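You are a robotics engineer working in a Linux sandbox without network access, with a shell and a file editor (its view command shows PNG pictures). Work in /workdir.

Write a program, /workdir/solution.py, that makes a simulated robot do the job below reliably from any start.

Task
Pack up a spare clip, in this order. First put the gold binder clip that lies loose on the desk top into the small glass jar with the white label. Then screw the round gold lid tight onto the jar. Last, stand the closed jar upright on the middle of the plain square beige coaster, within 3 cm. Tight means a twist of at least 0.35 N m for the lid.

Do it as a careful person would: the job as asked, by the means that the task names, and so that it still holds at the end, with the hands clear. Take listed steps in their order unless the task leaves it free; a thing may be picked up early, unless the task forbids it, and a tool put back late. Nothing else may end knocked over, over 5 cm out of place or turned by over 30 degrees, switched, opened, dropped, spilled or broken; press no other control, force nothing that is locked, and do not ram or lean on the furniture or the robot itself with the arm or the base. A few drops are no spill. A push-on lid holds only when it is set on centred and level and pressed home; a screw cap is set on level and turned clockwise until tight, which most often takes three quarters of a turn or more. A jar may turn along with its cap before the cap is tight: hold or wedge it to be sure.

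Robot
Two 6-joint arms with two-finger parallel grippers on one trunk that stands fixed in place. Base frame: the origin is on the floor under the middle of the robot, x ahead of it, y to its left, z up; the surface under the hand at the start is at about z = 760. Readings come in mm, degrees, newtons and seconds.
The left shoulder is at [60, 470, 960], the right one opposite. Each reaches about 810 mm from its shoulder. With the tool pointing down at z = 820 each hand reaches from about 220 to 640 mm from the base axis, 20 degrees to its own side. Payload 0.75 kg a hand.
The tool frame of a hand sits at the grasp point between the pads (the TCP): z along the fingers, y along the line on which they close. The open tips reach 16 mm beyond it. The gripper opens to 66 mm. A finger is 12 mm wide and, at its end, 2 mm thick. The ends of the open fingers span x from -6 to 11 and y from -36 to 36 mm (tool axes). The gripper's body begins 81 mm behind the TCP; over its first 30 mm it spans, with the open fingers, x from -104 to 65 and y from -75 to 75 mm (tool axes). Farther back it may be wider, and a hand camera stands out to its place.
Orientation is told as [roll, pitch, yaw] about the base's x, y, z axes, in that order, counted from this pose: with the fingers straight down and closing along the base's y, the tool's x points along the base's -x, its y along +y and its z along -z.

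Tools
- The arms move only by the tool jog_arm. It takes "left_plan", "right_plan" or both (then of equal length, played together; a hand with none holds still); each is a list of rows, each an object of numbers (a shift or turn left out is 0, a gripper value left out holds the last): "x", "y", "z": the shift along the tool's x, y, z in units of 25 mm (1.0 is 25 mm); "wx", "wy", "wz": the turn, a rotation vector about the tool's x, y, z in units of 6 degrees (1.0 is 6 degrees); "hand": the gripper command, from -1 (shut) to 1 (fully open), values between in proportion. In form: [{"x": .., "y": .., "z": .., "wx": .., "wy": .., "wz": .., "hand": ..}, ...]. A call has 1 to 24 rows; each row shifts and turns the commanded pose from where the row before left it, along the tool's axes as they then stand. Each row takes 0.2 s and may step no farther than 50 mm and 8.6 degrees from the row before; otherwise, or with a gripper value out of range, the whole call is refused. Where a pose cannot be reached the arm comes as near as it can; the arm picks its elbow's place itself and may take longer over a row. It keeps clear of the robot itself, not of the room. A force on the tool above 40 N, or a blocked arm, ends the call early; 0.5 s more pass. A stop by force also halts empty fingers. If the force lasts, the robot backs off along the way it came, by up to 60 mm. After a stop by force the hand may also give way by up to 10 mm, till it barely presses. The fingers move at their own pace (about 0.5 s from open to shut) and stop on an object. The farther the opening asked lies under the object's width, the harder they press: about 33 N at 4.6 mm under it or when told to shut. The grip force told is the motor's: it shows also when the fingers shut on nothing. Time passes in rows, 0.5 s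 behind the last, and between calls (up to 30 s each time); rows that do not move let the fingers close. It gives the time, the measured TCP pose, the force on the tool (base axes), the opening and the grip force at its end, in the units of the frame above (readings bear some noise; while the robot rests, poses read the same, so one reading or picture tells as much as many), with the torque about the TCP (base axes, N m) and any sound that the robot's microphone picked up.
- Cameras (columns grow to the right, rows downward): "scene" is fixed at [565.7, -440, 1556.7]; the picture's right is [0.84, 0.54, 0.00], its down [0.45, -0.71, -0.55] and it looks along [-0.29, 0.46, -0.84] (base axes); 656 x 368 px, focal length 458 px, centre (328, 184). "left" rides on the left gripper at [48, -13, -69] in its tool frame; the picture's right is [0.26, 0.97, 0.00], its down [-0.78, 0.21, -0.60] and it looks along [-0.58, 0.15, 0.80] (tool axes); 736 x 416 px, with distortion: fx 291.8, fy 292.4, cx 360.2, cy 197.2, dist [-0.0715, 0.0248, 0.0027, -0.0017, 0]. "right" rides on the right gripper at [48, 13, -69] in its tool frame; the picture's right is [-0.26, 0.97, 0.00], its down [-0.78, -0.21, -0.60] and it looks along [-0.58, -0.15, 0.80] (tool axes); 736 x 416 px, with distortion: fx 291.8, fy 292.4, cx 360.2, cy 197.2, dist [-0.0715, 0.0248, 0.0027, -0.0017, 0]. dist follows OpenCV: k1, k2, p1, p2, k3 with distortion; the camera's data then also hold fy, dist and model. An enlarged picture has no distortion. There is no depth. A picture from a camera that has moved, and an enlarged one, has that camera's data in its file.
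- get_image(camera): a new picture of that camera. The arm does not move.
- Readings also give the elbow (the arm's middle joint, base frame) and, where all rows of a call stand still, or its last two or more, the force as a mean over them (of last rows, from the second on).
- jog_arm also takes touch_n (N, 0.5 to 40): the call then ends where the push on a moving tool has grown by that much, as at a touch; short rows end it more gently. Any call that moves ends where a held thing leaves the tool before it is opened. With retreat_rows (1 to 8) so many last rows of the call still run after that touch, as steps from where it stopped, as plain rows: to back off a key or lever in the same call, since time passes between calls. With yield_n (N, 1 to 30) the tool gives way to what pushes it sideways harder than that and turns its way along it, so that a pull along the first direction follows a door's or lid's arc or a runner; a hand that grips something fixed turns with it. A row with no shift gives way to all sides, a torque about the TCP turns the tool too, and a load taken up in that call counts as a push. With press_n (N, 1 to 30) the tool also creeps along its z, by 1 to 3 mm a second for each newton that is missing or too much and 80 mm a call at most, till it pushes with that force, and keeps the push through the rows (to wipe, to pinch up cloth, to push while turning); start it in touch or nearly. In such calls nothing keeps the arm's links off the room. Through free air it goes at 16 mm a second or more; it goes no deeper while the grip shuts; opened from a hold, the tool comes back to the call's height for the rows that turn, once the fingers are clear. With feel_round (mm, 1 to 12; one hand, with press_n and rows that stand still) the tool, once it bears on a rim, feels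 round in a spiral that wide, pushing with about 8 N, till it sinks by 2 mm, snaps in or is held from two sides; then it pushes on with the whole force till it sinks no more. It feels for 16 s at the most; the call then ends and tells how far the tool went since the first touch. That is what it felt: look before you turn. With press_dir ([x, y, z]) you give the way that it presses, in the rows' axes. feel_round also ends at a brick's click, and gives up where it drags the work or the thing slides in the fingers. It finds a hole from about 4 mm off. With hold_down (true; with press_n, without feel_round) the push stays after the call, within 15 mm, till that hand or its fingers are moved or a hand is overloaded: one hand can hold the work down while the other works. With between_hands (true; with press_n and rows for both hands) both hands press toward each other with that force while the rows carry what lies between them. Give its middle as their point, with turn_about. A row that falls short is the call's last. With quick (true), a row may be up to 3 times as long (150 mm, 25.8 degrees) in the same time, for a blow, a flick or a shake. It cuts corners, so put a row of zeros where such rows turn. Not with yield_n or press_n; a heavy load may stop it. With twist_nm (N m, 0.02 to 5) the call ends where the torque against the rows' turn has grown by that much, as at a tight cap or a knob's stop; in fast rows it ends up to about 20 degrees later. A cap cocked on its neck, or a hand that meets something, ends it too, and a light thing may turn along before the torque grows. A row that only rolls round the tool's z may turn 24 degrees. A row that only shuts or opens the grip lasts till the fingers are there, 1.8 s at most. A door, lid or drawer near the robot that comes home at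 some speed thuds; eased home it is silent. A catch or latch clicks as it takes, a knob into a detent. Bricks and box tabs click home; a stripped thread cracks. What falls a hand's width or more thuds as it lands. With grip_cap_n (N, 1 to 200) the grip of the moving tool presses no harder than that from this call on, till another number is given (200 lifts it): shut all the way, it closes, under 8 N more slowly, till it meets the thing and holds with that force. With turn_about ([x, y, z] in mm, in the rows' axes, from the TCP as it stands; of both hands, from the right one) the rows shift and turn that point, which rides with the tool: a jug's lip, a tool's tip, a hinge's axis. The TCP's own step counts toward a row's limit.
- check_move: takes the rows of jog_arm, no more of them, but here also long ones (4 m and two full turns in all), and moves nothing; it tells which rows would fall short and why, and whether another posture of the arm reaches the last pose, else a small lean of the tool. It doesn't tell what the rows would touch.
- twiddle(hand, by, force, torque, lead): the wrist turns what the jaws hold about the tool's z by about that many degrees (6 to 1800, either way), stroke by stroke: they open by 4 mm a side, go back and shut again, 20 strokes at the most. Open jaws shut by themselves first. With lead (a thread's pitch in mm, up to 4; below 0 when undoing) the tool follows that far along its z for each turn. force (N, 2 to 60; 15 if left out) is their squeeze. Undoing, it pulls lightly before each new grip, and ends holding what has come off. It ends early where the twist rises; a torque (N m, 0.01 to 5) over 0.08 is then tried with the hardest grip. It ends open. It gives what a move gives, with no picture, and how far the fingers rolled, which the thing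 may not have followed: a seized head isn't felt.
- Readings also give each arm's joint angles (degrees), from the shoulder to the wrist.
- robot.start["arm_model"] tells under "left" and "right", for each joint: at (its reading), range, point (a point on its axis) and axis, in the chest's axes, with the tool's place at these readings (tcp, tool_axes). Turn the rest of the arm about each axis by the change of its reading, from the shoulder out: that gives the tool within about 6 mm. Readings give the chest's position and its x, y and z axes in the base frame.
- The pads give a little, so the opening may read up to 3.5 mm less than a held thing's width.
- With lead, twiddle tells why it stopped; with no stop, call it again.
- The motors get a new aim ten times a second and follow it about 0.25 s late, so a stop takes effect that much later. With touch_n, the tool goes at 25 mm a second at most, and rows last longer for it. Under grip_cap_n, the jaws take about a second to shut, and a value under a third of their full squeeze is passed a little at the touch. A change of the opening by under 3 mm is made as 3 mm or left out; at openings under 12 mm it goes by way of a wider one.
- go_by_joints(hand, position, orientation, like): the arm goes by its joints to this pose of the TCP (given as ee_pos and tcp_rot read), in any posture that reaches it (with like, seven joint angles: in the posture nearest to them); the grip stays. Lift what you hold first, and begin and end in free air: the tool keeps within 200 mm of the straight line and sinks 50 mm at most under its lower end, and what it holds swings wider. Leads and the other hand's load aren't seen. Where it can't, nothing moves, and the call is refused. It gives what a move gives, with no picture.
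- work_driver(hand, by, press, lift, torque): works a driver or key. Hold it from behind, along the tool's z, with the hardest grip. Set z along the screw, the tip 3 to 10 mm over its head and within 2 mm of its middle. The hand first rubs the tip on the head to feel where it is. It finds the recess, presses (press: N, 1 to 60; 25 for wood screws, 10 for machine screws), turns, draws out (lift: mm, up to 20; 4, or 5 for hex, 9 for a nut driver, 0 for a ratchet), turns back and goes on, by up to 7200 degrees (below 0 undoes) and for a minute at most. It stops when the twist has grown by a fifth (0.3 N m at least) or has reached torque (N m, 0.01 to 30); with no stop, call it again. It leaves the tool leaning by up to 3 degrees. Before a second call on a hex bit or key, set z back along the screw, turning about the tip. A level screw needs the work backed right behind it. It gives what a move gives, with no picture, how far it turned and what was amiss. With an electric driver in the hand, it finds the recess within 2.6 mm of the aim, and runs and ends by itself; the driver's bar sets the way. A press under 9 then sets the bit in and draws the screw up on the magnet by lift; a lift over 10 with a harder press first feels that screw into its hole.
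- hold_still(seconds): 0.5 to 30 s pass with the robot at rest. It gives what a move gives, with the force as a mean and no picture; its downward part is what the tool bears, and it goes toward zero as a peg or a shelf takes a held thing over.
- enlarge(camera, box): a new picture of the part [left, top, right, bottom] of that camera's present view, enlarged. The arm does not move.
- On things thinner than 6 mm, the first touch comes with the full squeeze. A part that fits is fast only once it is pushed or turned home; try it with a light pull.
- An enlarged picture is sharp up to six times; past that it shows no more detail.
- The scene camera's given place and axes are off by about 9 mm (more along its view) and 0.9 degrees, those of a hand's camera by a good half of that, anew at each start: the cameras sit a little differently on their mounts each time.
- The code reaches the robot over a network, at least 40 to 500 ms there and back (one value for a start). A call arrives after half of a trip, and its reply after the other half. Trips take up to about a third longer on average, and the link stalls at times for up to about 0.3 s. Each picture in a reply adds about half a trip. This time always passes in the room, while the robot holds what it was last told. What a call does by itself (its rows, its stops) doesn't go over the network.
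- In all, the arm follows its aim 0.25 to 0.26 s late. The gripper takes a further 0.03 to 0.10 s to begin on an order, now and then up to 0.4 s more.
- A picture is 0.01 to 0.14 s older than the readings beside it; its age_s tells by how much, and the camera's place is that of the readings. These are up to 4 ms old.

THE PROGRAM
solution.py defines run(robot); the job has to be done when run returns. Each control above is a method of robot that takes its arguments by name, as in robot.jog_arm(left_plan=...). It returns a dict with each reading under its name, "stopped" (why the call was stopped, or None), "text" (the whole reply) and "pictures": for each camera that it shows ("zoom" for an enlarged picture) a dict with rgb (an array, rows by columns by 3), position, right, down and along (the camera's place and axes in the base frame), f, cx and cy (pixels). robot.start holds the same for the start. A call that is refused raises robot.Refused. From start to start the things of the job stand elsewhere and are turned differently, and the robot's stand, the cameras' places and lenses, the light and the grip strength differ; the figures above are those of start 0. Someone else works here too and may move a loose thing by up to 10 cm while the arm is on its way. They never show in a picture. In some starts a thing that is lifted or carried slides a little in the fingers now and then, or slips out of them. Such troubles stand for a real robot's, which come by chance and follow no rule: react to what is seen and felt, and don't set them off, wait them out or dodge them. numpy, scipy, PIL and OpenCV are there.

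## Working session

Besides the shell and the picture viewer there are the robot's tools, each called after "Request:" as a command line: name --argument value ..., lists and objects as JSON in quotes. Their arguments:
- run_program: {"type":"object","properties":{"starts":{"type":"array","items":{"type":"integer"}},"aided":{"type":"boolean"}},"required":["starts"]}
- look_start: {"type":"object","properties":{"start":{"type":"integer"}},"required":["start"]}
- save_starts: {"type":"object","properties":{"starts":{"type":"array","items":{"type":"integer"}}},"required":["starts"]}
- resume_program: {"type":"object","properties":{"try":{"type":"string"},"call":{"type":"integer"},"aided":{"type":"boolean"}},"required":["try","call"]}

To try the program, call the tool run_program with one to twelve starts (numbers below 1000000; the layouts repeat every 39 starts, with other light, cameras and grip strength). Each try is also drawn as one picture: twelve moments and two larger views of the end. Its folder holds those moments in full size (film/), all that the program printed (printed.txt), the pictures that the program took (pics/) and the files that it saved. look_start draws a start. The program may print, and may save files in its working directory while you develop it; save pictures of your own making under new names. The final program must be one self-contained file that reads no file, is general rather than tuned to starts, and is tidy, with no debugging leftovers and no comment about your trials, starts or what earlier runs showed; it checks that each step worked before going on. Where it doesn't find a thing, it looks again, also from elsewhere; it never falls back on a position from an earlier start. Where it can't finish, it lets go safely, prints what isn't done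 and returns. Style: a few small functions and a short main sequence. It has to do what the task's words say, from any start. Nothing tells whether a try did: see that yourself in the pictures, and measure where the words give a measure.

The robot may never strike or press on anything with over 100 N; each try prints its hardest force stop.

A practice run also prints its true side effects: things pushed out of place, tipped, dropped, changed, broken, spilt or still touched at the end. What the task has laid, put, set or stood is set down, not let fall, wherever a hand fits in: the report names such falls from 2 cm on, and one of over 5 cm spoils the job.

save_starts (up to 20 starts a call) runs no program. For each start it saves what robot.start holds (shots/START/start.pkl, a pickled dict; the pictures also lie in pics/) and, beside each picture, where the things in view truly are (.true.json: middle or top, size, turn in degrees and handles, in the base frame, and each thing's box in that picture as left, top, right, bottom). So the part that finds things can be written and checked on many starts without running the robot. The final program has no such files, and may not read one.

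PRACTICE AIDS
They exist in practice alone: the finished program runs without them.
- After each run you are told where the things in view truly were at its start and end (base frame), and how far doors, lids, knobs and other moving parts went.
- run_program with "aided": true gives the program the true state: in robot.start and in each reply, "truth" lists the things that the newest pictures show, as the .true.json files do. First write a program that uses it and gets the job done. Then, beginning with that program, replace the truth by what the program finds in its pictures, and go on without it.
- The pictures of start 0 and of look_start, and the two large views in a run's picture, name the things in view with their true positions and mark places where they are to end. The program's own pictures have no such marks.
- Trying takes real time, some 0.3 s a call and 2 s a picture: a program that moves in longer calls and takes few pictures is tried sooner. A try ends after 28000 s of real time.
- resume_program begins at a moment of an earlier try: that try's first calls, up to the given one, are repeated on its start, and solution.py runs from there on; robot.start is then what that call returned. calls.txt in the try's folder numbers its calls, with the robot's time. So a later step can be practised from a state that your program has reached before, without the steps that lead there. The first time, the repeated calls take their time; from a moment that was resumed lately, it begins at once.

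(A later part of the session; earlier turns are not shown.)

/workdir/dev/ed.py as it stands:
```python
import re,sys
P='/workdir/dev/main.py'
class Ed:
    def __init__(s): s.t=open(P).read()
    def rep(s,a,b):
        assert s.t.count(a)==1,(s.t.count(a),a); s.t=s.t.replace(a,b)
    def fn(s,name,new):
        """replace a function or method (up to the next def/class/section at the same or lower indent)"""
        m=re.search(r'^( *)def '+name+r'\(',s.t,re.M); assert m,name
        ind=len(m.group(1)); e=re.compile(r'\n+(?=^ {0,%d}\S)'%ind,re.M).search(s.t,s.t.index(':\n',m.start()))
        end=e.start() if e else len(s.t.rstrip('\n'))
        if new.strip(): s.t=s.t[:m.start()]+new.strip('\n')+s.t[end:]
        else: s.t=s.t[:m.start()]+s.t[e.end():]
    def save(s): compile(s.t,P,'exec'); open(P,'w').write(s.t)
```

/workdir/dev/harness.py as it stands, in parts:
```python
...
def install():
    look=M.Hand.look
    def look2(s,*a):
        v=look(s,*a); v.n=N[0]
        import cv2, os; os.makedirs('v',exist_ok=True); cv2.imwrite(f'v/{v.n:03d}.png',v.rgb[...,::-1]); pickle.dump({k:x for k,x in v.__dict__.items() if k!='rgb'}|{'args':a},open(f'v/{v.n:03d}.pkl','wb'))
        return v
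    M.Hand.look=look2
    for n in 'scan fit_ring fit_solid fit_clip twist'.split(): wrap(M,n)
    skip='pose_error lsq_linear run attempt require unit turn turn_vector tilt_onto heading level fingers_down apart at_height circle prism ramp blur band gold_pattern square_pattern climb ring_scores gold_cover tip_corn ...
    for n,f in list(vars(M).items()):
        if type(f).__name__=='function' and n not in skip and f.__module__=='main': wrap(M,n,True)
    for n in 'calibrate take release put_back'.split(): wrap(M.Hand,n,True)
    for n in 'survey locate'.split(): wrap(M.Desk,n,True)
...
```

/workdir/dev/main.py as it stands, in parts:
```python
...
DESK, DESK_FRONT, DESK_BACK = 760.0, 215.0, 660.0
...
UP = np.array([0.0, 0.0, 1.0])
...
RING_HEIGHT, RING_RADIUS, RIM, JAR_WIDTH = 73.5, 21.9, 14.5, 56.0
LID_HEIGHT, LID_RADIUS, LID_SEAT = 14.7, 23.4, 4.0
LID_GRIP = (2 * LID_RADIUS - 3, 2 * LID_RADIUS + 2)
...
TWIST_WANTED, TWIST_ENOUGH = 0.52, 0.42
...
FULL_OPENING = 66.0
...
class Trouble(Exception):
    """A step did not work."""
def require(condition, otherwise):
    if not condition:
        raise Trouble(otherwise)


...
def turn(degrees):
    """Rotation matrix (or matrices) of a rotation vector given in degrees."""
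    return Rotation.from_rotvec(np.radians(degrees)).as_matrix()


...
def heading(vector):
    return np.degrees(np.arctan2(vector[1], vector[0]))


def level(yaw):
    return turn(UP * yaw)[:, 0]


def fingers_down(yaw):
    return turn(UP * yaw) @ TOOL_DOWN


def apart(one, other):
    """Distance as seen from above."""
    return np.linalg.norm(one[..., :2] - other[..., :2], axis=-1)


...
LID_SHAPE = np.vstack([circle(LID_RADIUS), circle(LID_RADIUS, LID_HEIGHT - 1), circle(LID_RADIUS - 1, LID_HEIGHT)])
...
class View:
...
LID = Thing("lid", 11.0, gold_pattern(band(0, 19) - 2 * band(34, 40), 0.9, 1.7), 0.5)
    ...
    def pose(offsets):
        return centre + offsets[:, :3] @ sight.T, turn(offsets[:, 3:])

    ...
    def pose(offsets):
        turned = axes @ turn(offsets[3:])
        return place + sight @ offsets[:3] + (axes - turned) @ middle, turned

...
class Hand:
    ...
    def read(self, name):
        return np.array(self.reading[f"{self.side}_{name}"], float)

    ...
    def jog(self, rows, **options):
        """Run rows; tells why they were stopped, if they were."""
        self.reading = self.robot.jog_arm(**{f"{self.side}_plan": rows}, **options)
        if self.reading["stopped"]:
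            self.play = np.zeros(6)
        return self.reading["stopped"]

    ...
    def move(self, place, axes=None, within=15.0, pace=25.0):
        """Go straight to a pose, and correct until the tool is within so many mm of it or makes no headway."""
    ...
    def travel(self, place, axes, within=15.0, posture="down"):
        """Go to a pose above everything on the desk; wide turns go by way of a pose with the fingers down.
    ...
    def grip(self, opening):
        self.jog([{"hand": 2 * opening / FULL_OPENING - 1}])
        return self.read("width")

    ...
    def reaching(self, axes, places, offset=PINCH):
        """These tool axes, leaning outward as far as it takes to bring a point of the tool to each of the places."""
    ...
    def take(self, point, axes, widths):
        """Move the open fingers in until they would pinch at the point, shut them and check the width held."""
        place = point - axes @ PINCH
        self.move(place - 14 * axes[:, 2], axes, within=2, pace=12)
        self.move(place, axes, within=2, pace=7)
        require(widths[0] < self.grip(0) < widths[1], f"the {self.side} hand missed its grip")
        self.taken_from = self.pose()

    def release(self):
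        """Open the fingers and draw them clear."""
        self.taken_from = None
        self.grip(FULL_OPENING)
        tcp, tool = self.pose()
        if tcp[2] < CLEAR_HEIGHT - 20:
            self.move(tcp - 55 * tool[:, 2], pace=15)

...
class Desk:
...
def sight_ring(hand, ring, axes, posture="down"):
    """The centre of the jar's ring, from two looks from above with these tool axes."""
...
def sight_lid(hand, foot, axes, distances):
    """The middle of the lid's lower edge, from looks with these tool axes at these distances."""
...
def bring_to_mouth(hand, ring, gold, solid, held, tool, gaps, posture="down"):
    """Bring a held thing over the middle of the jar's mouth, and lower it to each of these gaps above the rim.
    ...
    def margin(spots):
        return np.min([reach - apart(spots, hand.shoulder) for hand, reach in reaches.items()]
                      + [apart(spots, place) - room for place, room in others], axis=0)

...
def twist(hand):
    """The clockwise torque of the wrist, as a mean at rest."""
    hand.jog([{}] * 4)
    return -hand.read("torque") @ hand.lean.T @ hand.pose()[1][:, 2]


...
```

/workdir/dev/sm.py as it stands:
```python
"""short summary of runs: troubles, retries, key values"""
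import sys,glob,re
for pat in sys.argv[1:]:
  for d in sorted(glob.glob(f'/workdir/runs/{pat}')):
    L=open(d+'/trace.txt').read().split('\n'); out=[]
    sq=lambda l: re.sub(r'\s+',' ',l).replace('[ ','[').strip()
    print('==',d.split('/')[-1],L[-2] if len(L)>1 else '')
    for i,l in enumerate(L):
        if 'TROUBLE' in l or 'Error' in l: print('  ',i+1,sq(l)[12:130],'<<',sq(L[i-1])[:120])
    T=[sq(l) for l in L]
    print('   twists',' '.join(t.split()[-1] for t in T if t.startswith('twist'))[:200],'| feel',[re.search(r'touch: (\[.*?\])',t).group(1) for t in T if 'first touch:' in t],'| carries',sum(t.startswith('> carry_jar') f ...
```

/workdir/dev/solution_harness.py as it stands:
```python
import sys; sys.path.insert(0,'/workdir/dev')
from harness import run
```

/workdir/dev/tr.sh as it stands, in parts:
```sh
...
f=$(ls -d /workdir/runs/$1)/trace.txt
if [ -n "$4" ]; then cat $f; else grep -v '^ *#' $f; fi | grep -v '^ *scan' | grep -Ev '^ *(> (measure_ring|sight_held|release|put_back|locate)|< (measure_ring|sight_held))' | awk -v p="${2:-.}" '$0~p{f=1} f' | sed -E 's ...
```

```bash
cd /workdir && for s in 0 1 4 6; do echo == $s; awk '/> seat_lid/{f=1} /< seat_lid/{print; f=0} f' runs/022_start$s/trace.txt | grep -v 'TRUE binder' | awk '/> bring_to_mouth/{g=1} g' | sed -E 's/([^ ]) +/\1 /g; s/\[ /[/g' | cut -c1-230 | awk '/fit_solid/{h=1} h' | head -32; done
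```

```text
== 0
    fit_solid v169 -> ([354.2 38.8 873.7] R[0.1 0.2 -38.3] 0.87)
   < sight_held ([2.1 0.2 19.3] R[0.2 -0.3 -37.8])
   fit_ring v170 -> ([353. 42.5 829.4] n[0. 0.] 0.27)
   #171 267.10 l 5 [352.3 41.1 867.4] [4.4 -0.6 -76.1] [2.9 -5.5 6.4] [0.3, 0.26, 0.02] w 45.8 33.0
   TRUE lid [350, 42, 856] -127 2
   #172 268.40 l 3 [352.2 41.9 867.3] [4.3 -0.3 -76. ] [-12.8 18.2 -0.8] [-0.38, -0.19, 0.01] w 45.8 32.7
   #173 269.60 l 3 [353. 40.7 868.7] [4.4 -0.5 -76. ] [-4. 5.9 1.7] [0.3, 0.18, 0.04] w 45.8 32.8
   TRUE lid [351, 41, 858] -127 2
  < bring_to_mouth ([353. 42.5 829.4] [2.1 0.2 19.3])
  #174 272.20 l 10 {press_n:5} [356.4 36.8 866.7] [4.7 -1.9 -76. ] [2.7 -6.3 12.6] [0.26, 0.38, 0.03] w 45.8 33.0
  TRUE lid [355, 37, 856] -127 2
  #175 273.70 l 4 [355.6 39.8 868.3] [4.7 -0.7 -75.9] [-5.1 8.5 -6.7] [-0.41, -0.12, 0.03] w 45.8 32.8
  TRUE lid [353, 40, 857] -127 2
  #176 274.90 l 3 [354.8 40.9 868.1] [4.7 -0.4 -75.9] [12.7 -18. -2.9] [0.02, 0.0, -0.03] w 45.8 33.4
  TRUE lid [353, 41, 857] -127 2
  #177 276.20 l 3 [352.7 41.3 868.2] [4.1 -0.2 -76.2] [7.9 -11.3 -4.8] [-0.2, -0.23, 0.0] w 45.8 33.2
  TRUE lid [350, 42, 857] -128 2
  #178 295.50 l 10 {press_n:5 feel_round:5} [350.2 40.6 857.8] [4.3 -3.8 -76.5] [4.3 -20.9 10.2] [0.18, 0.25, 0.12] w 45.8 32.9 the left tool went since the first touch: [-3.6, 3.7, -0.4]
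  TRUE clip jar [350, 40, 804] -160 1
  TRUE lid [349, 41, 847] -127 1
  > release L
   #179 296.50 l 1 {hand:1.00} [358.6 52.2 853.1] [4.7 -2.5 -76. ] [3. -5.1 3.3] [-0.05, -0.13, 0.01] w 65.9 0.1
   TRUE clip jar [350, 40, 804] -160 0
   TRUE lid [350, 40, 847] -128 0
   #180 298.40 l 6 [354.8 57.7 884. ] [3.7 0.3 -75.9] [-2. 2.1 -8.8] [-0.29, -0.29, -0.01] w 65.9 0.0
 < seat_lid [349.9 41.9 838.4]
== 1
    fit_solid v164 -> ([338.8 35.3 882.1] R[-0.3 -0.4 -31.1] 0.86)
   < sight_held ([1.9 0.1 22.5] R[0.3 -0.9 -43.5])
   TRUE lid [347, 43, 883] -121 2
   fit_ring v165 -> ([339. 37.8 836.9] n[0. 0.] 0.28)
   #166 267.40 l 5 [339.7 35.6 881.9] [-0.1 -5.5 -74.9] [2.4 -4.6 6.5] [0.35, 0.29, 0.04] w 45.7 33.0
   TRUE lid [347, 44, 861] -124 6
  < bring_to_mouth ([339. 37.8 836.9] [1.9 0.1 22.5])
  #167 270.00 l 10 {press_n:5} [340.6 34.9 877.2] [-0.1 -5.7 -74.9] [-7.8 11. 10.4] [0.53, 0.36, -0.06] w 45.8 32.5
  TRUE lid [348, 44, 856] -124 3
  #168 271.40 l 4 [339.8 37.3 878.9] [-0.2 -5. -75. ] [-2.2 4.6 -8.7] [-0.37, -0.21, -0.01] w 45.8 33.1
  TRUE lid [347, 46, 858] -124 2
  #169 272.60 l 3 [339.5 35.7 880.6] [-0.4 -5.3 -74.6] [-0.9 1.8 -7. ] [0.11, 0.01, 0.02] w 45.8 32.7
  TRUE lid [347, 44, 859] -124 2
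  #170 291.60 l 10 {press_n:5 feel_round:5} [352.7 26.9 877.6] [0.7 -9.3 -75.9] [-5.2 5.2 11.5] [0.06, 0.43, -0.06] w 45.8 32.8 the left tool went since the first touch: [6.9, 0.4, -1.1]
  TRUE lid [360, 35, 856] -125 2
  #171 293.10 l 4 [351.7 29.6 877.8] [0.5 -8.3 -75.8] [-12.4 15.9 0.9] [-0.41, -0.1, 0.05] w 45.8 32.5
  TRUE lid [359, 38, 856] -125 2
  #172 294.50 l 4 [343.9 36.1 877. ] [0.2 -5.3 -74.6] [5.9 -7.6 3.5] [-0.53, -0.15, 0.02] w 45.8 33.5
  TRUE lid [352, 46, 856] -124 2
  #173 295.70 l 3 [341.3 36.4 877.3] [0.1 -4.9 -74.7] [13.1 -16.6 3. ] [-0.39, -0.33, 0.01] w 45.8 32.5
  TRUE lid [349, 46, 856] -124 2
  #174 296.90 l 3 [337.6 36.8 877.1] [-0.4 -4.7 -74.8] [12.9 -17.9 1.2] [-0.07, -0.12, 0.02] w 45.8 32.6
  TRUE lid [345, 46, 856] -124 2
  #175 298.10 l 3 [336.2 36.3 877.5] [-0.8 -4.8 -75.2] [11.6 -18. -0.4] [0.47, 0.21, 0.0] w 45.8 32.8
  TRUE lid [343, 46, 856] -124 2
  #176 299.30 l 3 [337.4 36.4 877.7] [-0.5 -5. -75.2] [10.8 -15.6 -2.8] [0.28, 0.28, 0.05] w 45.8 32.7
  TRUE lid [345, 45, 856] -125 2
  #177 318.20 l 10 {press_n:5 feel_round:7} [338.2 35.7 868.3] [1.1 -7.8 -77.5] [0.6 -1.6 3.7] [0.12, 0.15, -0.03] w 45.8 33.3 the left tool went since the first touch: [-1.9, 3.8, -8.1] stopped in row 10 (left): it sank and bears
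  TRUE clip jar [347, 44, 804] -46 1
  TRUE lid [346, 44, 847] -128 1
  > release L
   #178 319.20 l 1 {hand:1.00} [338.2 35.7 868.3] [1.1 -7.8 -77.5] [1.1 -2.2 0.2] [0.28, 0.14, -0.03] w 65.8 0.1
== 4
    fit_solid v167 -> ([352.8 39. 877.3] R[0.4 -0.1 -41.5] 0.87)
   < sight_held ([0.9 -0.2 16.8] R[0.3 -1.4 -34.3])
   fit_ring v168 -> ([351.7 41. 833.6] n[0. 0.] 0.28)
   #169 268.70 l 5 [351.9 39.2 867.3] [0.3 -0.5 -75.9] [8.4 -12.5 12.3] [0.3, 0.02, 0.02] w 45.2 31.7
   TRUE lid [352, 40, 855] -130 0
   #170 269.90 l 3 [350.7 40.5 865.9] [-0.4 0. -76. ] [-11.1 15.4 -1.5] [-0.36, -0.3, -0.01] w 45.2 31.5
   TRUE clip jar [352, 41, 804] -4 0
   TRUE lid [351, 41, 854] -130 1
   #171 271.10 l 3 [351.3 40.6 870.6] [-0.5 0.3 -75.7] [-13. 18. -1.2] [-0.34, -0.22, 0.02] w 45.2 31.6
   TRUE clip jar [352, 41, 804] -5 0
   TRUE lid [352, 41, 859] -130 1
  < bring_to_mouth ([351.7 41. 833.6] [0.9 -0.2 16.8])
  #172 273.80 l 10 {press_n:5} [353.1 38.9 866.7] [-0.3 -0.1 -75.6] [-1.8 0.1 9.1] [0.29, 0.3, 0.04] w 45.2 31.3
  TRUE clip jar [352, 40, 804] -5 0
  TRUE lid [353, 39, 855] -130 1
  #173 275.20 l 4 [352.3 40.5 867.5] [-0.5 0.5 -75.5] [-2.6 3.6 -8. ] [-0.32, -0.28, -0.02] w 45.2 31.8
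  TRUE clip jar [352, 41, 804] -5 0
  TRUE lid [352, 41, 855] -129 2
  #174 276.40 l 3 [351.9 40.6 867.8] [-0.5 0.7 -75.5] [3. -5.2 -6.5] [-0.39, -0.17, 0.05] w 45.2 31.5
  TRUE lid [352, 42, 856] -129 2
  #175 277.70 l 3 [352.1 41.4 872.3] [-0.4 0.4 -75.6] [13.7 -20.1 -1.8] [0.1, 0.19, 0.06] w 45.2 31.0
  TRUE lid [352, 42, 861] -130 1
  #176 287.00 l 10 {press_n:5 feel_round:5} [348.3 41.6 858.9] [0.8 -2.1 -75.9] [-0.1 -0.7 2. ] [-0.19, 0.06, 0.02] w 45.2 32.0 the left tool went since the first touch: [-6.1, 4.4, -8.3] stopped in row 10 (left): it sank and bear
  TRUE clip jar [349, 42, 804] -4 1
  TRUE lid [349, 42, 847] -130 1
  > release L
   #177 288.00 l 1 {hand:1.00} [348.4 41.7 858.9] [0.8 -2.1 -75.9] [-0.4 -0.3 -0.2] [-0.03, 0.06, 0.01] w 65.9 0.1
   #178 289.90 l 6 [349.1 41.9 909.1] [0.7 -1.4 -75.9] [-0.9 1.5 -8. ] [-0.39, -0.21, -0.02] w 65.9 0.0
 < seat_lid [348. 42.5 842.1]
== 6
    fit_solid v172 -> ([350.4 31.2 877.4] R[0.4 0.5 -35.3] 0.82)
   < sight_held ([0.4 -0. 17.9] R[0.2 -0.9 -39.3])
   fit_ring v173 -> ([352.1 30.6 834.9] n[0. 0.] 0.26)
   #174 266.40 l 5 [351.1 30.1 868.2] [0.5 -0.4 -75. ] [1.7 -4.9 6.3] [0.35, 0.23, 0.02] w 45.9 26.7
   TRUE lid [354, 38, 855] -125 1
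   #175 267.60 l 3 [351.6 31.2 868.7] [0.6 0. -74.6] [-9.5 13.6 -4.3] [-0.47, -0.17, -0.04] w 45.9 26.7
   TRUE clip jar [354, 38, 804] 82 0
   TRUE lid [354, 39, 856] -125 1
   #176 268.80 l 3 [351.7 31.8 873.8] [0.6 0.4 -74.6] [-12. 18.3 -3.3] [-0.41, -0.18, -0.05] w 45.9 26.8
   TRUE lid [355, 40, 860] -125 2
   #177 270.00 l 3 [354.4 29.6 875.7] [1.1 -0.2 -74.7] [-0.1 1.9 1.2] [0.28, 0.31, -0.02] w 45.9 27.3
   TRUE lid [357, 37, 862] -125 1
   #178 271.20 l 3 [353.9 28.7 875.9] [1.1 -0.3 -74.3] [-2.2 3.6 1.3] [-0.03, -0.12, -0.05] w 45.9 27.1
   #179 272.30 l 3 [352.9 29.3 874. ] [1. -0.1 -74.5] [4.4 -6.3 4.3] [0.14, 0.04, 0.02] w 45.9 27.0
   TRUE lid [356, 37, 861] -125 1
  < bring_to_mouth ([352.1 30.6 834.9] [0.4 -0. 17.9])
  #180 274.90 l 10 {press_n:5} [353.6 27.7 868.6] [1.2 -0.8 -74.7] [7.4 -10. 10.9] [0.26, 0.29, -0.03] w 45.9 26.5
  TRUE lid [357, 36, 855] -125 1
  #181 276.30 l 4 [352.6 29.3 872.8] [1. -0.1 -74.7] [-6.9 10.1 -5.5] [-0.33, -0.3, -0.01] w 45.9 27.3
  TRUE clip jar [355, 38, 804] 82 0
  TRUE lid [356, 37, 859] -125 1
  #182 277.40 l 3 [352.5 28.8 873.6] [0.9 -0.1 -74.5] [-1.5 1.8 -3.8] [0.03, -0.13, -0.05] w 45.9 27.0
  TRUE lid [356, 37, 860] -125 1
  #183 288.40 l 10 {press_n:5 feel_round:5} [353. 27. 863.] [1.2 -2.3 -74.4] [-1.5 2.3 -0.5] [-0.2, -0.27, -0.01] w 45.9 26.9 the left tool went since the first touch: [-3.1, 3.3, -6.2] stopped in row 10 (left): it sank and bears 
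  TRUE clip jar [355, 37, 804] 81 1
  TRUE lid [356, 35, 850] -125 10
  > release L
   #184 289.40 l 1 {hand:1.00} [353. 26.9 863.1] [1.2 -2.3 -74.4] [-0.2 0.8 0.3] [0.11, -0.04, 0.0] w 65.7 0.0
   TRUE lid [355, 37, 847] -124 1
   #185 291.20 l 6 [352.9 27.5 912. ] [0.8 -1.4 -74.3] [-1.3 2.1 -9.4] [-0.3, -0.31, 0.03] w 65.7 0.1
 < seat_lid [352.9 27.3 845.1]
```

```bash
cd /workdir && cat > dev/e.py <<'EOF'
from ed import Ed
e=Ed()
e.rep('''    def stride(self, place, axes, pace):''','''    def press(self, rows, force, **options):
        """Run rows while pushing straight down; tells why they were stopped, if they were."""
        return self.jog(rows, press_n=force, press_dir=(-UP @ self.pose()[1]).tolist(), **options)

    def relax(self):
        """End a push: the joints' own friction stops this move at once, and a stop puts the aim where the tool is."""
        self.jog([{"z": -0.06}] * 8, touch_n=0.5)

    def stride(self, place, axes, pace):''')
e.fn('seat_lid','''
def pick_lid(hand, lid, axes):
    """Take the lid off the desk; gives its place and axes in the tool's frame."""
    foot = lid - LID.height * UP
    hand.travel(foot - axes @ [2, 0, 135], axes)
    foot = sight_lid(hand, foot, axes, (135, 75, 42))
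    hand.take(foot + 4 * UP, axes, LID_GRIP)
    tcp, tool = hand.pose()
    return (foot - tcp) @ tool, tool.T


def seat_lid(hand, lid, ring, yaw):
    """Set the lid over the jar's neck, with the hand at this yaw; gives the middle of its lower edge."""
    outward = hand.outward(lid)
    axes, swivel = hand.reaching(fingers_down(outward), [lid]), turn(UP * (yaw - outward))
    ring = sight_ring(hand, ring, swivel @ axes)
    held = pick_lid(hand, lid, axes)
    ring, place = bring_to_mouth(hand, ring, LID_SHAPE, LID_SHAPE, held, swivel @ held[1].T, (10,))
    above, axes = hand.pose()
    for radius in (5, 6, 7):
        hand.stride(above - 14 * UP, axes, pace=5)
        for seeking in ({}, {"feel_round": radius}):
            hand.press([{}] * 6, 5, **seeking)
            require(hand.read("width") > LID_RADIUS, "the lid slipped out of the fingers")
            tcp, tool = hand.pose()
            foot = tcp + tool @ place
            if foot[2] - ring[2] < RIM - 2:
                hand.relax()
                hand.release()
                return foot
        hand.relax()
        hand.move(tcp + 12 * UP, within=4, pace=8)
        hand.move(above, axes, within=1.5, pace=8)
    raise Trouble("the lid does not go over the neck")
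''')
e.fn('tighten','''
def tighten(hand, friction):
    """Turn on in small steps up to the wanted twist, or until the jar gives way; gives the most that the lid took."""
    best = 0.0
    for step in range(16):
        hand.jog([{"wz": 0.2}])
        best = max(best, twist(hand) - friction)
        if best > (TWIST_WANTED if step < 7 else TWIST_ENOUGH):
            break
    return best
''')
e.rep('''    hand.grip(FULL_OPENING)
    hand.move(*grasp, within=2)''','''    hand.relax()
    hand.grip(FULL_OPENING)
    hand.move(*grasp, within=2)''')
e.rep('hand.jog([{"wz": 1}] * 15, press_n=4, twist_nm=0.3)','hand.press([{"wz": 1}] * 15, 4, twist_nm=0.3)')
e.rep('if idle else 0.15','if idle else 0.12')
e.rep('TWIST_WANTED, TWIST_ENOUGH = 0.52, 0.42','TWIST_WANTED, TWIST_ENOUGH = 0.46, 0.39')
e.rep('''    outward = hand.outward(place)
    return fingers_down(outward + (heading(axes[:, 0]) - outward + 90) % 180 - 90) @ turn([0, -20, 0])''','''    outward = hand.outward(place)
    off_the_stand = turn([0, max(DESK_FRONT + 52 - place[0], 0) / 2.5, 0])
    return off_the_stand @ fingers_down(outward + (heading(axes[:, 0]) - outward + 90) % 180 - 90) @ turn([0, -20, 0])''')
e.rep('''so that it can be stood on end afterwards."""''','''so that it can be stood on end afterwards.

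    At the desk's front edge they lean away from the robot's stand.
    """''')
e.rep('''    yaw = hand.outward(ring) - hand.outer * 135
''','''    yaw = min((hand.outward(ring) + way * 135 for way in (-1, 1)),
              key=lambda one: abs((ring + 150 * level(one))[0] - FREE_STRIP))
''')
e.rep('DESK, DESK_FRONT, DESK_BACK = 760.0, 215.0, 660.0\n','DESK, DESK_FRONT, DESK_BACK = 760.0, 215.0, 660.0\nFREE_STRIP = 360.0  # x at which a low hand is clear of the robot\'s stand and of the things at the back\n')
e.rep('''                      + [apart(spots, place) - room for place, room in others], axis=0)

    if margin(jar) < 0 or jar[0] < DESK_FRONT + 40:''','''                      + [apart(spots, place) - room for place, room in others]
                      + [spots[..., 0] - (FREE_STRIP - 40)], axis=0)

    if margin(jar) < 0:''')
e.save()
EOF
cd dev && python e.py && cd .. && sed -i "s/for n in 'calibrate take release put_back'/for n in 'calibrate take release put_back'/" dev/harness.py && cp dev/solution_harness.py solution.py
```

```text
(no output)
```

Request:
run_program --starts '[2,5,8,9,10,11,12,13]' --aided true

```text
start 2: the program ran to its end; ended at 497 s after 308 calls; force stops 0; side effects: none; picture: runs/025_start2/film.png
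truly, at the start (base frame, mm): binder clip middle [346.0, 44.0, 768.0], turned 170.0 degrees; bead jar top [427.0, -1.0, 764.0], turned 174.0 degrees; clip jar middle [427.0, -1.0, 804.0], turned 174.0 degrees; chipboard blank middle [348.0, -182.0, 762.0], turned -67.0 degrees; lid middle [470.0, 140.0, 767.0], turned -90.0 degrees; washi tape roll middle [550.0, -220.0, 767.0], turned -90.0 degrees; rubber stamp middle [540.0, 260.0, 792.0], turned -90.0 degrees; chipboard divider middle [615.0, -104.0, 761.0], turned -92.0 degrees; chipboard divider middle [615.0, 6.0, 761.0], turned -90.0 degrees; chipboard divider middle [615.0, 116.0, 761.0], turned -88.0 degrees; ink pad lid middle [540.0, 360.0, 776.0], turned -90.0 degrees; ink pad middle [540.0, 360.0, 768.0], turned -90.0 degrees
truly, at the end (base frame, mm): binder clip middle [346.0, -191.0, 783.0], turned -43.0 degrees; bead jar top [349.0, -182.0, 768.0], turned 168.0 degrees; clip jar middle [349.0, -182.0, 808.0], turned 168.0 degrees; chipboard blank middle [348.0, -182.0, 762.0], turned -67.0 degrees; lid middle [349.0, -182.0, 848.0], turned -27.0 degrees; ink pad lid middle [540.0, 360.0, 776.0], turned -90.0 degrees; ink pad middle [540.0, 360.0, 768.0], turned -90.0 degrees; rubber stamp middle [540.0, 260.0, 792.0], turned -90.0 degrees; ink pad lid middle [540.0, 470.0, 776.0], turned -90.0 degrees; washi tape roll middle [550.0, -220.0, 767.0], turned -90.0 degrees; ink blending tool middle [540.0, 560.0, 795.0], turned -90.0 degrees; paint brush middle [280.0, 700.0, 764.0], turned -90.0 degrees; sponge middle [495.0, 645.0, 776.0]
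Retreating: the right arm was stopped: stopped in row 9 (right hand): the held thing left the tool; the commanded pose is now the measured one
Done.

start 5: the program ran to its end; ended at 502 s after 279 calls; force stops 0; side effects: none; picture: runs/025_start5/film.png
truly, at the start (base frame, mm): binder clip middle [242.0, -30.0, 768.0], turned 45.0 degrees; bead jar top [351.0, 68.0, 764.0], turned -69.0 degrees; clip jar middle [351.0, 68.0, 804.0], turned -69.0 degrees; chipboard blank middle [471.0, -40.0, 762.0], turned 46.0 degrees; washi tape roll middle [550.0, -170.0, 767.0], turned -90.0 degrees; lid middle [470.0, 190.0, 767.0], turned -90.0 degrees; chipboard divider middle [615.0, -54.0, 761.0], turned -92.0 degrees; chipboard divider middle [615.0, 56.0, 761.0], turned -90.0 degrees; rubber stamp middle [540.0, 310.0, 792.0], turned -90.0 degrees; chipboard divider middle [615.0, 166.0, 761.0], turned -88.0 degrees; ink pad lid middle [540.0, 410.0, 776.0], turned -90.0 degrees
truly, at the end (base frame, mm): binder clip middle [474.0, -40.0, 780.0], turned 95.0 degrees; bead jar top [473.0, -39.0, 768.0], turned -77.0 degrees; clip jar middle [473.0, -39.0, 808.0], turned -77.0 degrees; chipboard blank middle [471.0, -40.0, 762.0], turned 46.0 degrees; rubber stamp middle [540.0, 310.0, 792.0], turned -90.0 degrees; ink pad lid middle [540.0, 410.0, 776.0], turned -90.0 degrees; ink pad middle [540.0, 410.0, 768.0], turned -90.0 degrees; ink pad lid middle [540.0, 520.0, 776.0], turned -90.0 degrees; ink pad middle [540.0, 520.0, 768.0], turned -90.0 degrees; lid middle [473.0, -39.0, 848.0], turned -27.0 degrees; washi tape roll middle [550.0, -170.0, 767.0], turned -90.0 degrees; ink blending tool middle [540.0, 610.0, 795.0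], turned -90.0 degrees
truly, parts that move: hutch drawer slides from 0 (shut) to 164 (open) mm: 0 at the start, 0 to 0 on the way, 0 at the end
Retreating: the jar is not where it was
Done.

start 8: the program ran to its end; ended at 483 s after 262 calls; force stops 0; side effects: none; picture: runs/025_start8/film.png
truly, at the start (base frame, mm): binder clip middle [392.0, 165.0, 768.0], turned 180.0 degrees; bead jar top [481.0, 83.0, 764.0], turned -149.0 degrees; clip jar middle [481.0, 83.0, 804.0], turned -149.0 degrees; chipboard blank middle [441.0, -169.0, 762.0], turned 25.0 degrees; lid middle [520.0, 190.0, 767.0], turned -90.0 degrees; washi tape roll middle [600.0, -170.0, 767.0], turned -90.0 degrees
truly, at the end (base frame, mm): binder clip middle [444.0, -174.0, 783.0], turned 1.0 degrees; bead jar top [443.0, -174.0, 768.0], turned -154.0 degrees; clip jar middle [443.0, -174.0, 808.0], turned -154.0 degrees; chipboard blank middle [441.0, -169.0, 762.0], turned 25.0 degrees; lid middle [443.0, -174.0, 848.0], turned -36.0 degrees; rubber stamp middle [590.0, 310.0, 792.0], turned -90.0 degrees; ink pad lid middle [590.0, 410.0, 776.0], turned -90.0 degrees; ink pad middle [590.0, 410.0, 768.0], turned -90.0 degrees; ink pad lid middle [590.0, 520.0, 776.0], turned -90.0 degrees; washi tape roll middle [600.0, -170.0, 767.0], turned -90.0 degrees; ink pad middle [590.0, 520.0, 768.0], turned -90.0 degrees
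truly, parts that move: embosser button slides from 0 (shut) to 7 (open) mm: -0 at the start, -0 to -0 on the way, -0 at the end
Retreating: the jar is not where it was
Done.

start 9: the program ran to its end; ended at 447 s after 284 calls; force stops 0; side effects: none; picture: runs/025_start9/film.png
truly, at the start (base frame, mm): binder clip middle [257.0, -8.0, 768.0], turned 137.0 degrees; bead jar top [429.0, -25.0, 764.0], turned 86.0 degrees; clip jar middle [429.0, -25.0, 804.0], turned 86.0 degrees; chipboard blank middle [406.0, -178.0, 762.0], turned -127.0 degrees; lid middle [470.0, 90.0, 767.0], turned -90.0 degrees; rubber stamp middle [540.0, 210.0, 792.0], turned -90.0 degrees; ink pad lid middle [540.0, 310.0, 776.0], turned -90.0 degrees; ink pad middle [540.0, 310.0, 768.0], turned -90.0 degrees; chipboard divider middle [615.0, 66.0, 761.0], turned -88.0 degrees; washi tape roll middle [550.0, -270.0, 767.0], turned -90.0 degrees; chipboard divider middle [615.0, -44.0, 761.0], turned -90.0 degrees; chipboard divider middle [615.0, -154.0, 761.0], turned -92.0 degrees; day planner pad middle [665.0, 250.0, 764.0], turned -90.0 degrees; ink pad lid middle [540.0, 420.0, 776.0], turned -90.0 degrees
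truly, at the end (base frame, mm): binder clip middle [411.0, -184.0, 783.0], turned 74.0 degrees; bead jar top [410.0, -184.0, 768.0], turned 84.0 degrees; clip jar middle [410.0, -184.0, 808.0], turned 84.0 degrees; chipboard blank middle [406.0, -178.0, 762.0], turned -127.0 degrees; lid middle [410.0, -184.0, 848.0], turned -23.0 degrees; ink pad lid middle [540.0, 310.0, 776.0], turned -90.0 degrees; ink pad middle [540.0, 310.0, 768.0], turned -90.0 degrees; ink pad lid middle [540.0, 420.0, 776.0], turned -90.0 degrees; ink pad middle [540.0, 420.0, 768.0], turned -90.0 degrees; washi tape roll middle [550.0, -270.0, 767.0], turned -90.0 degrees; rubber stamp middle [540.0, 210.0, 792.0], turned -90.0 degrees; ink blending tool middle [540.0, 510.0, 795.0], turned -90.0 degrees; paint brush middle [280.0, 650.0, 764.0], turned -90.0 degrees; sponge middle [495.0, 595.0, 776.0]
truly, parts that move: stapler arm turns from 0 (shut) to 9 (open) degrees: -0 at the start, -0 to -0 on the way, -0 at the end; hutch drawer slides from 0 (shut) to 164 (open) mm: 0 at the start, 0 to 0 on the way, 0 at the end
Retreating: the right arm cannot reach [345.  40. 874.]
Done.

start 10: the program ran to its end; ended at 367 s after 202 calls; force stops 0; side effects: none; picture: runs/025_start10/film.png
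truly, at the start (base frame, mm): binder clip middle [365.0, 74.0, 768.0], turned -166.0 degrees; bead jar top [533.0, -41.0, 764.0], turned -158.0 degrees; clip jar middle [533.0, -41.0, 804.0], turned -158.0 degrees; chipboard blank middle [496.0, -176.0, 762.0], turned -42.0 degrees; lid middle [520.0, 190.0, 767.0], turned -90.0 degrees; rubber stamp middle [590.0, 310.0, 792.0], turned -90.0 degrees; chipboard divider middle [665.0, 166.0, 761.0], turned -88.0 degrees; chipboard divider middle [665.0, 56.0, 761.0], turned -90.0 degrees; washi tape roll middle [600.0, -170.0, 767.0], turned -90.0 degrees; ink pad lid middle [590.0, 410.0, 776.0], turned -90.0 degrees
truly, at the end (base frame, mm): binder clip middle [354.0, -25.0, 852.0], turned -15.0 degrees; bead jar top [355.0, -26.0, 764.0], turned -159.0 degrees; clip jar middle [355.0, -26.0, 804.0], turned -159.0 degrees; chipboard blank middle [496.0, -176.0, 762.0], turned -42.0 degrees; lid middle [520.0, 190.0, 767.0], turned -90.0 degrees; rubber stamp middle [590.0, 310.0, 792.0], turned -90.0 degrees; ink pad lid middle [590.0, 410.0, 776.0], turned -90.0 degrees; washi tape roll middle [600.0, -170.0, 767.0], turned -90.0 degrees
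truly, parts that move: stapler arm turns from 0 (shut) to 9 (open) degrees: -0 at the start, -0 to -0 on the way, -0 at the end; hutch drawer slides from 0 (shut) to 164 (open) mm: 0 at the start, 0 to 0 on the way, 0 at the end; embosser button slides from 0 (shut) to 7 (open) mm: -0 at the start, -0 to -0 on the way, -0 at the end
Retreating: the clip does not show in the jar
Retreating: the clip is not where it was
Retreating: the clip is not where it was
Retreating: the clip is not where it was
Retreating: the clip is not where it was
Not done: put clip in jar, close jar, stand jar on coaster

start 11: the program ran to its end; ended at 509 s after 304 calls; force stops 0; side effects: none; picture: runs/025_start11/film.png
truly, at the start (base frame, mm): binder clip middle [325.0, -17.0, 768.0], turned -30.0 degrees; bead jar top [431.0, 84.0, 764.0], turned -135.0 degrees; clip jar middle [431.0, 84.0, 804.0], turned -135.0 degrees; chipboard blank middle [435.0, -102.0, 762.0], turned -104.0 degrees; rubber stamp middle [540.0, 310.0, 792.0], turned -90.0 degrees; lid middle [470.0, 190.0, 767.0], turned -90.0 degrees; ink pad lid middle [540.0, 410.0, 776.0], turned -90.0 degrees; ink pad middle [540.0, 410.0, 768.0], turned -90.0 degrees; ink pad lid middle [540.0, 520.0, 776.0], turned -90.0 degrees; ink pad middle [540.0, 520.0, 768.0], turned -90.0 degrees; washi tape roll middle [550.0, -170.0, 767.0], turned -90.0 degrees; chipboard divider middle [615.0, 166.0, 761.0], turned -88.0 degrees; day planner pad middle [665.0, 350.0, 764.0], turned -90.0 degrees; chipboard divider middle [615.0, -54.0, 761.0], turned -92.0 degrees; ink blending tool middle [540.0, 610.0, 795.0], turned -90.0 degrees; chipboard divider middle [615.0, 56.0, 761.0], turned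 -90.0 degrees
truly, at the end (base frame, mm): binder clip middle [435.0, -103.0, 783.0], turned 178.0 degrees; bead jar top [434.0, -104.0, 768.0], turned -136.0 degrees; clip jar middle [434.0, -104.0, 808.0], turned -136.0 degrees; chipboard blank middle [435.0, -102.0, 762.0], turned -104.0 degrees; lid middle [434.0, -104.0, 848.0], turned -31.0 degrees; rubber stamp middle [540.0, 310.0, 792.0], turned -90.0 degrees; ink pad lid middle [540.0, 410.0, 776.0], turned -90.0 degrees; ink pad middle [540.0, 410.0, 768.0], turned -90.0 degrees; ink pad lid middle [540.0, 520.0, 776.0], turned -90.0 degrees; washi tape roll middle [550.0, -170.0, 767.0], turned -90.0 degrees; ink pad middle [540.0, 520.0, 768.0], turned -90.0 degrees; ink blending tool middle [540.0, 610.0, 795.0], turned -90.0 degrees
truly, parts that move: stapler arm turns from 0 (shut) to 9 (open) degrees: -0 at the start, -0 to -0 on the way, -0 at the end; hutch drawer slides from 0 (shut) to 164 (open) mm: 0 at the start, 0 to 0 on the way, 0 at the end
Retreating: the left arm was stopped: stopped in row 5 (left hand): the held thing left the tool; the commanded pose is now the measured one
Retreating: the right arm cannot reach [347.  36. 869.]
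Done.

start 12: the program ran to its end; ended at 518 s after 302 calls; force stops 0; side effects: none; picture: runs/025_start12/film.png
truly, at the start (base frame, mm): binder clip middle [372.0, 58.0, 768.0], turned -105.0 degrees; bead jar top [416.0, -108.0, 764.0], turned -20.0 degrees; clip jar middle [416.0, -108.0, 804.0], turned -20.0 degrees; chipboard blank middle [424.0, -212.0, 762.0], turned -9.0 degrees; washi tape roll middle [550.0, -270.0, 767.0], turned -90.0 degrees; chipboard divider middle [615.0, -154.0, 761.0], turned -92.0 degrees; lid middle [470.0, 90.0, 767.0], turned -90.0 degrees; chipboard divider middle [615.0, -44.0, 761.0], turned -90.0 degrees; rubber stamp middle [540.0, 210.0, 792.0], turned -90.0 degrees; chipboard divider middle [615.0, 66.0, 761.0], turned -88.0 degrees
truly, at the end (base frame, mm): binder clip middle [353.0, 51.0, 779.0], turned -34.0 degrees; bead jar top [349.0, 49.0, 764.0], turned -18.0 degrees; clip jar middle [349.0, 49.0, 804.0], turned -18.0 degrees; chipboard blank middle [424.0, -212.0, 762.0], turned -9.0 degrees; ink pad lid middle [540.0, 310.0, 776.0], turned -90.0 degrees; ink pad middle [540.0, 310.0, 768.0], turned -90.0 degrees; washi tape roll middle [550.0, -270.0, 767.0], turned -90.0 degrees; ink pad lid middle [540.0, 420.0, 776.0], turned -90.0 degrees; ink pad middle [540.0, 420.0, 768.0], turned -90.0 degrees; rubber stamp middle [540.0, 210.0, 792.0], turned -90.0 degrees; ink blending tool middle [540.0, 510.0, 795.0], turned -90.0 degrees; lid middle [470.0, 90.0, 767.0], turned -90.0 degrees; paint brush middle [280.0, 650.0, 764.0], turned -90.0 degrees; sponge middle [495.0, 595.0, 776.0]
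Retreating: the jar is not where it was
Retreating: the jar is not where it was
Retreating: the jar is not where it was
While retreating: it found no way there; nothing moved
Retreating: the jar is not where it was
Retreating: the jar is not where it was
While retreating: it found no way there; nothing moved
Not done: close jar, stand jar on coaster

start 13: the program ran to its end; ended at 467 s after 262 calls; force stops 0; side effects: none; picture: runs/025_start13/film.png
truly, at the start (base frame, mm): binder clip middle [469.0, -106.0, 768.0], turned -38.0 degrees; bead jar top [457.0, 53.0, 764.0], turned 172.0 degrees; clip jar middle [457.0, 53.0, 804.0], turned 172.0 degrees; chipboard blank middle [371.0, -161.0, 762.0], turned -152.0 degrees; washi tape roll middle [550.0, -220.0, 767.0], turned -90.0 degrees; lid middle [470.0, 140.0, 767.0], turned -90.0 degrees; chipboard divider middle [615.0, -104.0, 761.0], turned -92.0 degrees; chipboard divider middle [615.0, 6.0, 761.0], turned -90.0 degrees; chipboard divider middle [615.0, 116.0, 761.0], turned -88.0 degrees; rubber stamp middle [540.0, 260.0, 792.0], turned -90.0 degrees
truly, at the end (base frame, mm): binder clip middle [366.0, -160.0, 783.0], turned -169.0 degrees; bead jar top [369.0, -161.0, 768.0], turned 167.0 degrees; clip jar middle [369.0, -161.0, 808.0], turned 167.0 degrees; chipboard blank middle [371.0, -161.0, 762.0], turned -152.0 degrees; lid middle [369.0, -161.0, 848.0], turned -33.0 degrees; ink pad lid middle [540.0, 360.0, 776.0], turned -90.0 degrees; rubber stamp middle [540.0, 260.0, 792.0], turned -90.0 degrees; ink pad middle [540.0, 360.0, 768.0], turned -90.0 degrees; ink pad lid middle [540.0, 470.0, 776.0], turned -90.0 degrees; washi tape roll middle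 [550.0, -220.0, 767.0], turned -90.0 degrees; ink pad middle [540.0, 470.0, 768.0], turned -90.0 degrees; ink blending tool middle [540.0, 560.0, 795.0], turned -90.0 degrees; paint brush middle [280.0, 700.0, 764.0], turned -90.0 degrees
truly, parts that move: hutch drawer slides from 0 (shut) to 164 (open) mm: 0 at the start, 0 to 0 on the way, 0 at the end
Done.
```

```bash
cd /workdir; python dev/sm.py '025*' | cut -c1-230
```

```text
== 025_start10 real 708.58
   248 put_clip_in_jar the clip does not show in the jar << < clip_shows_in_jar False
   323 sight_clip the clip is not where it was << fit_clip v145 -> ([360.1 -7.7 753. ] R[0. 0. 36.9] -0.03)
   353 sight_clip the clip is not where it was << fit_clip v157 -> ([423.3 -69.9 752.8] R[0. 0. -64.2] 0.00)
   425 sight_clip the clip is not where it was << fit_clip v181 -> ([359.9 -8.8 752.9] R[0. 0. 35.6] -0.04)
   455 sight_clip the clip is not where it was << fit_clip v193 -> ([425.4 -75.4 752.8] R[0. 0. -67.7] 0.00)
   twists  | feel [] | carries 1
== 025_start11 real 873.53
   237 carry_jar the left arm was stopped: stopped in row 5 (left hand): the held thing left the tool; the commanded pose is  << TRUE clip jar [429, 86, 804] -132 0
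   556 take the right arm cannot reach [347. 36. 869.] << #259 438.40 r 4 [345.8 33.3 849.3] [-2.5 -8.4 52.9] [13.4 24.2 -2.5] [-0.37, 0.09, -0.06] w 65.7 0.0
   twists 0.10 0.13 0.20 0.44 0.52 0.61 | feel ['[-6.3, 4.7, -7.3]'] | carries 4
== 025_start12 real 964.66
   330 measure_ring the jar is not where it was << fit_ring v156 -> ([364.4 42. 798.2] n[1.8 -0. ] 0.17)
   394 measure_ring the jar is not where it was << fit_ring v188 -> ([383.1 19.5 840. ] n[-2.1 -2.1] 0.16)
   458 measure_ring the jar is not where it was << fit_ring v220 -> ([363.3 41.7 799.4] n[1.6 1.8] 0.17)
   522 measure_ring the jar is not where it was << fit_ring v252 -> ([362.1 42.2 799.1] n[1.3 2. ] 0.18)
   589 measure_ring the jar is not where it was << fit_ring v287 -> ([367.3 39.2 798. ] n[1.9 2. ] 0.16)
   twists  | feel [] | carries 2
== 025_start13 real 885.88
   twists 0.14 0.14 0.18 0.39 0.46 0.52 0.56 0.51 0.57 0.58 | feel [] | carries 2
== 025_start2 real 965.38
   282 carry_jar the right arm was stopped: stopped in row 9 (right hand): the held thing left the tool; the commanded pose i << TRUE clip jar [376, -9, 804] 172 0
   twists 0.06 0.08 0.34 0.41 0.49 0.49 0.51 0.64 | feel [] | carries 4
== 025_start5 real 881.78
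   105 measure_ring the jar is not where it was << fit_ring v46 -> ([304. 54.2 842.8] n[7.9 -11.9] 0.08)
   twists 0.02 0.14 0.16 0.53 0.59 | feel [] | carries 2
== 025_start8 real 895.23
   108 measure_ring the jar is not where it was << fit_ring v46 -> ([468.8 83.6 831.5] n[0.4 0.3] 0.00)
   twists 0.08 0.11 0.19 0.48 0.52 0.47 0.59 | feel ['[-4.4, 3.8, -9.1]'] | carries 1
== 025_start9 real 855.64
   494 take the right arm cannot reach [345. 40. 874.] << #239 379.50 r 3 [344.1 36.6 856.2] [0.6 -10.2 51.7] [13.7 25.9 -1.5] [-0.32, 0.17, 0.05] w 65.7 0.0
   twists 0.07 0.07 0.31 0.46 0.49 0.48 0.51 0.55 | feel [] | carries 3
```

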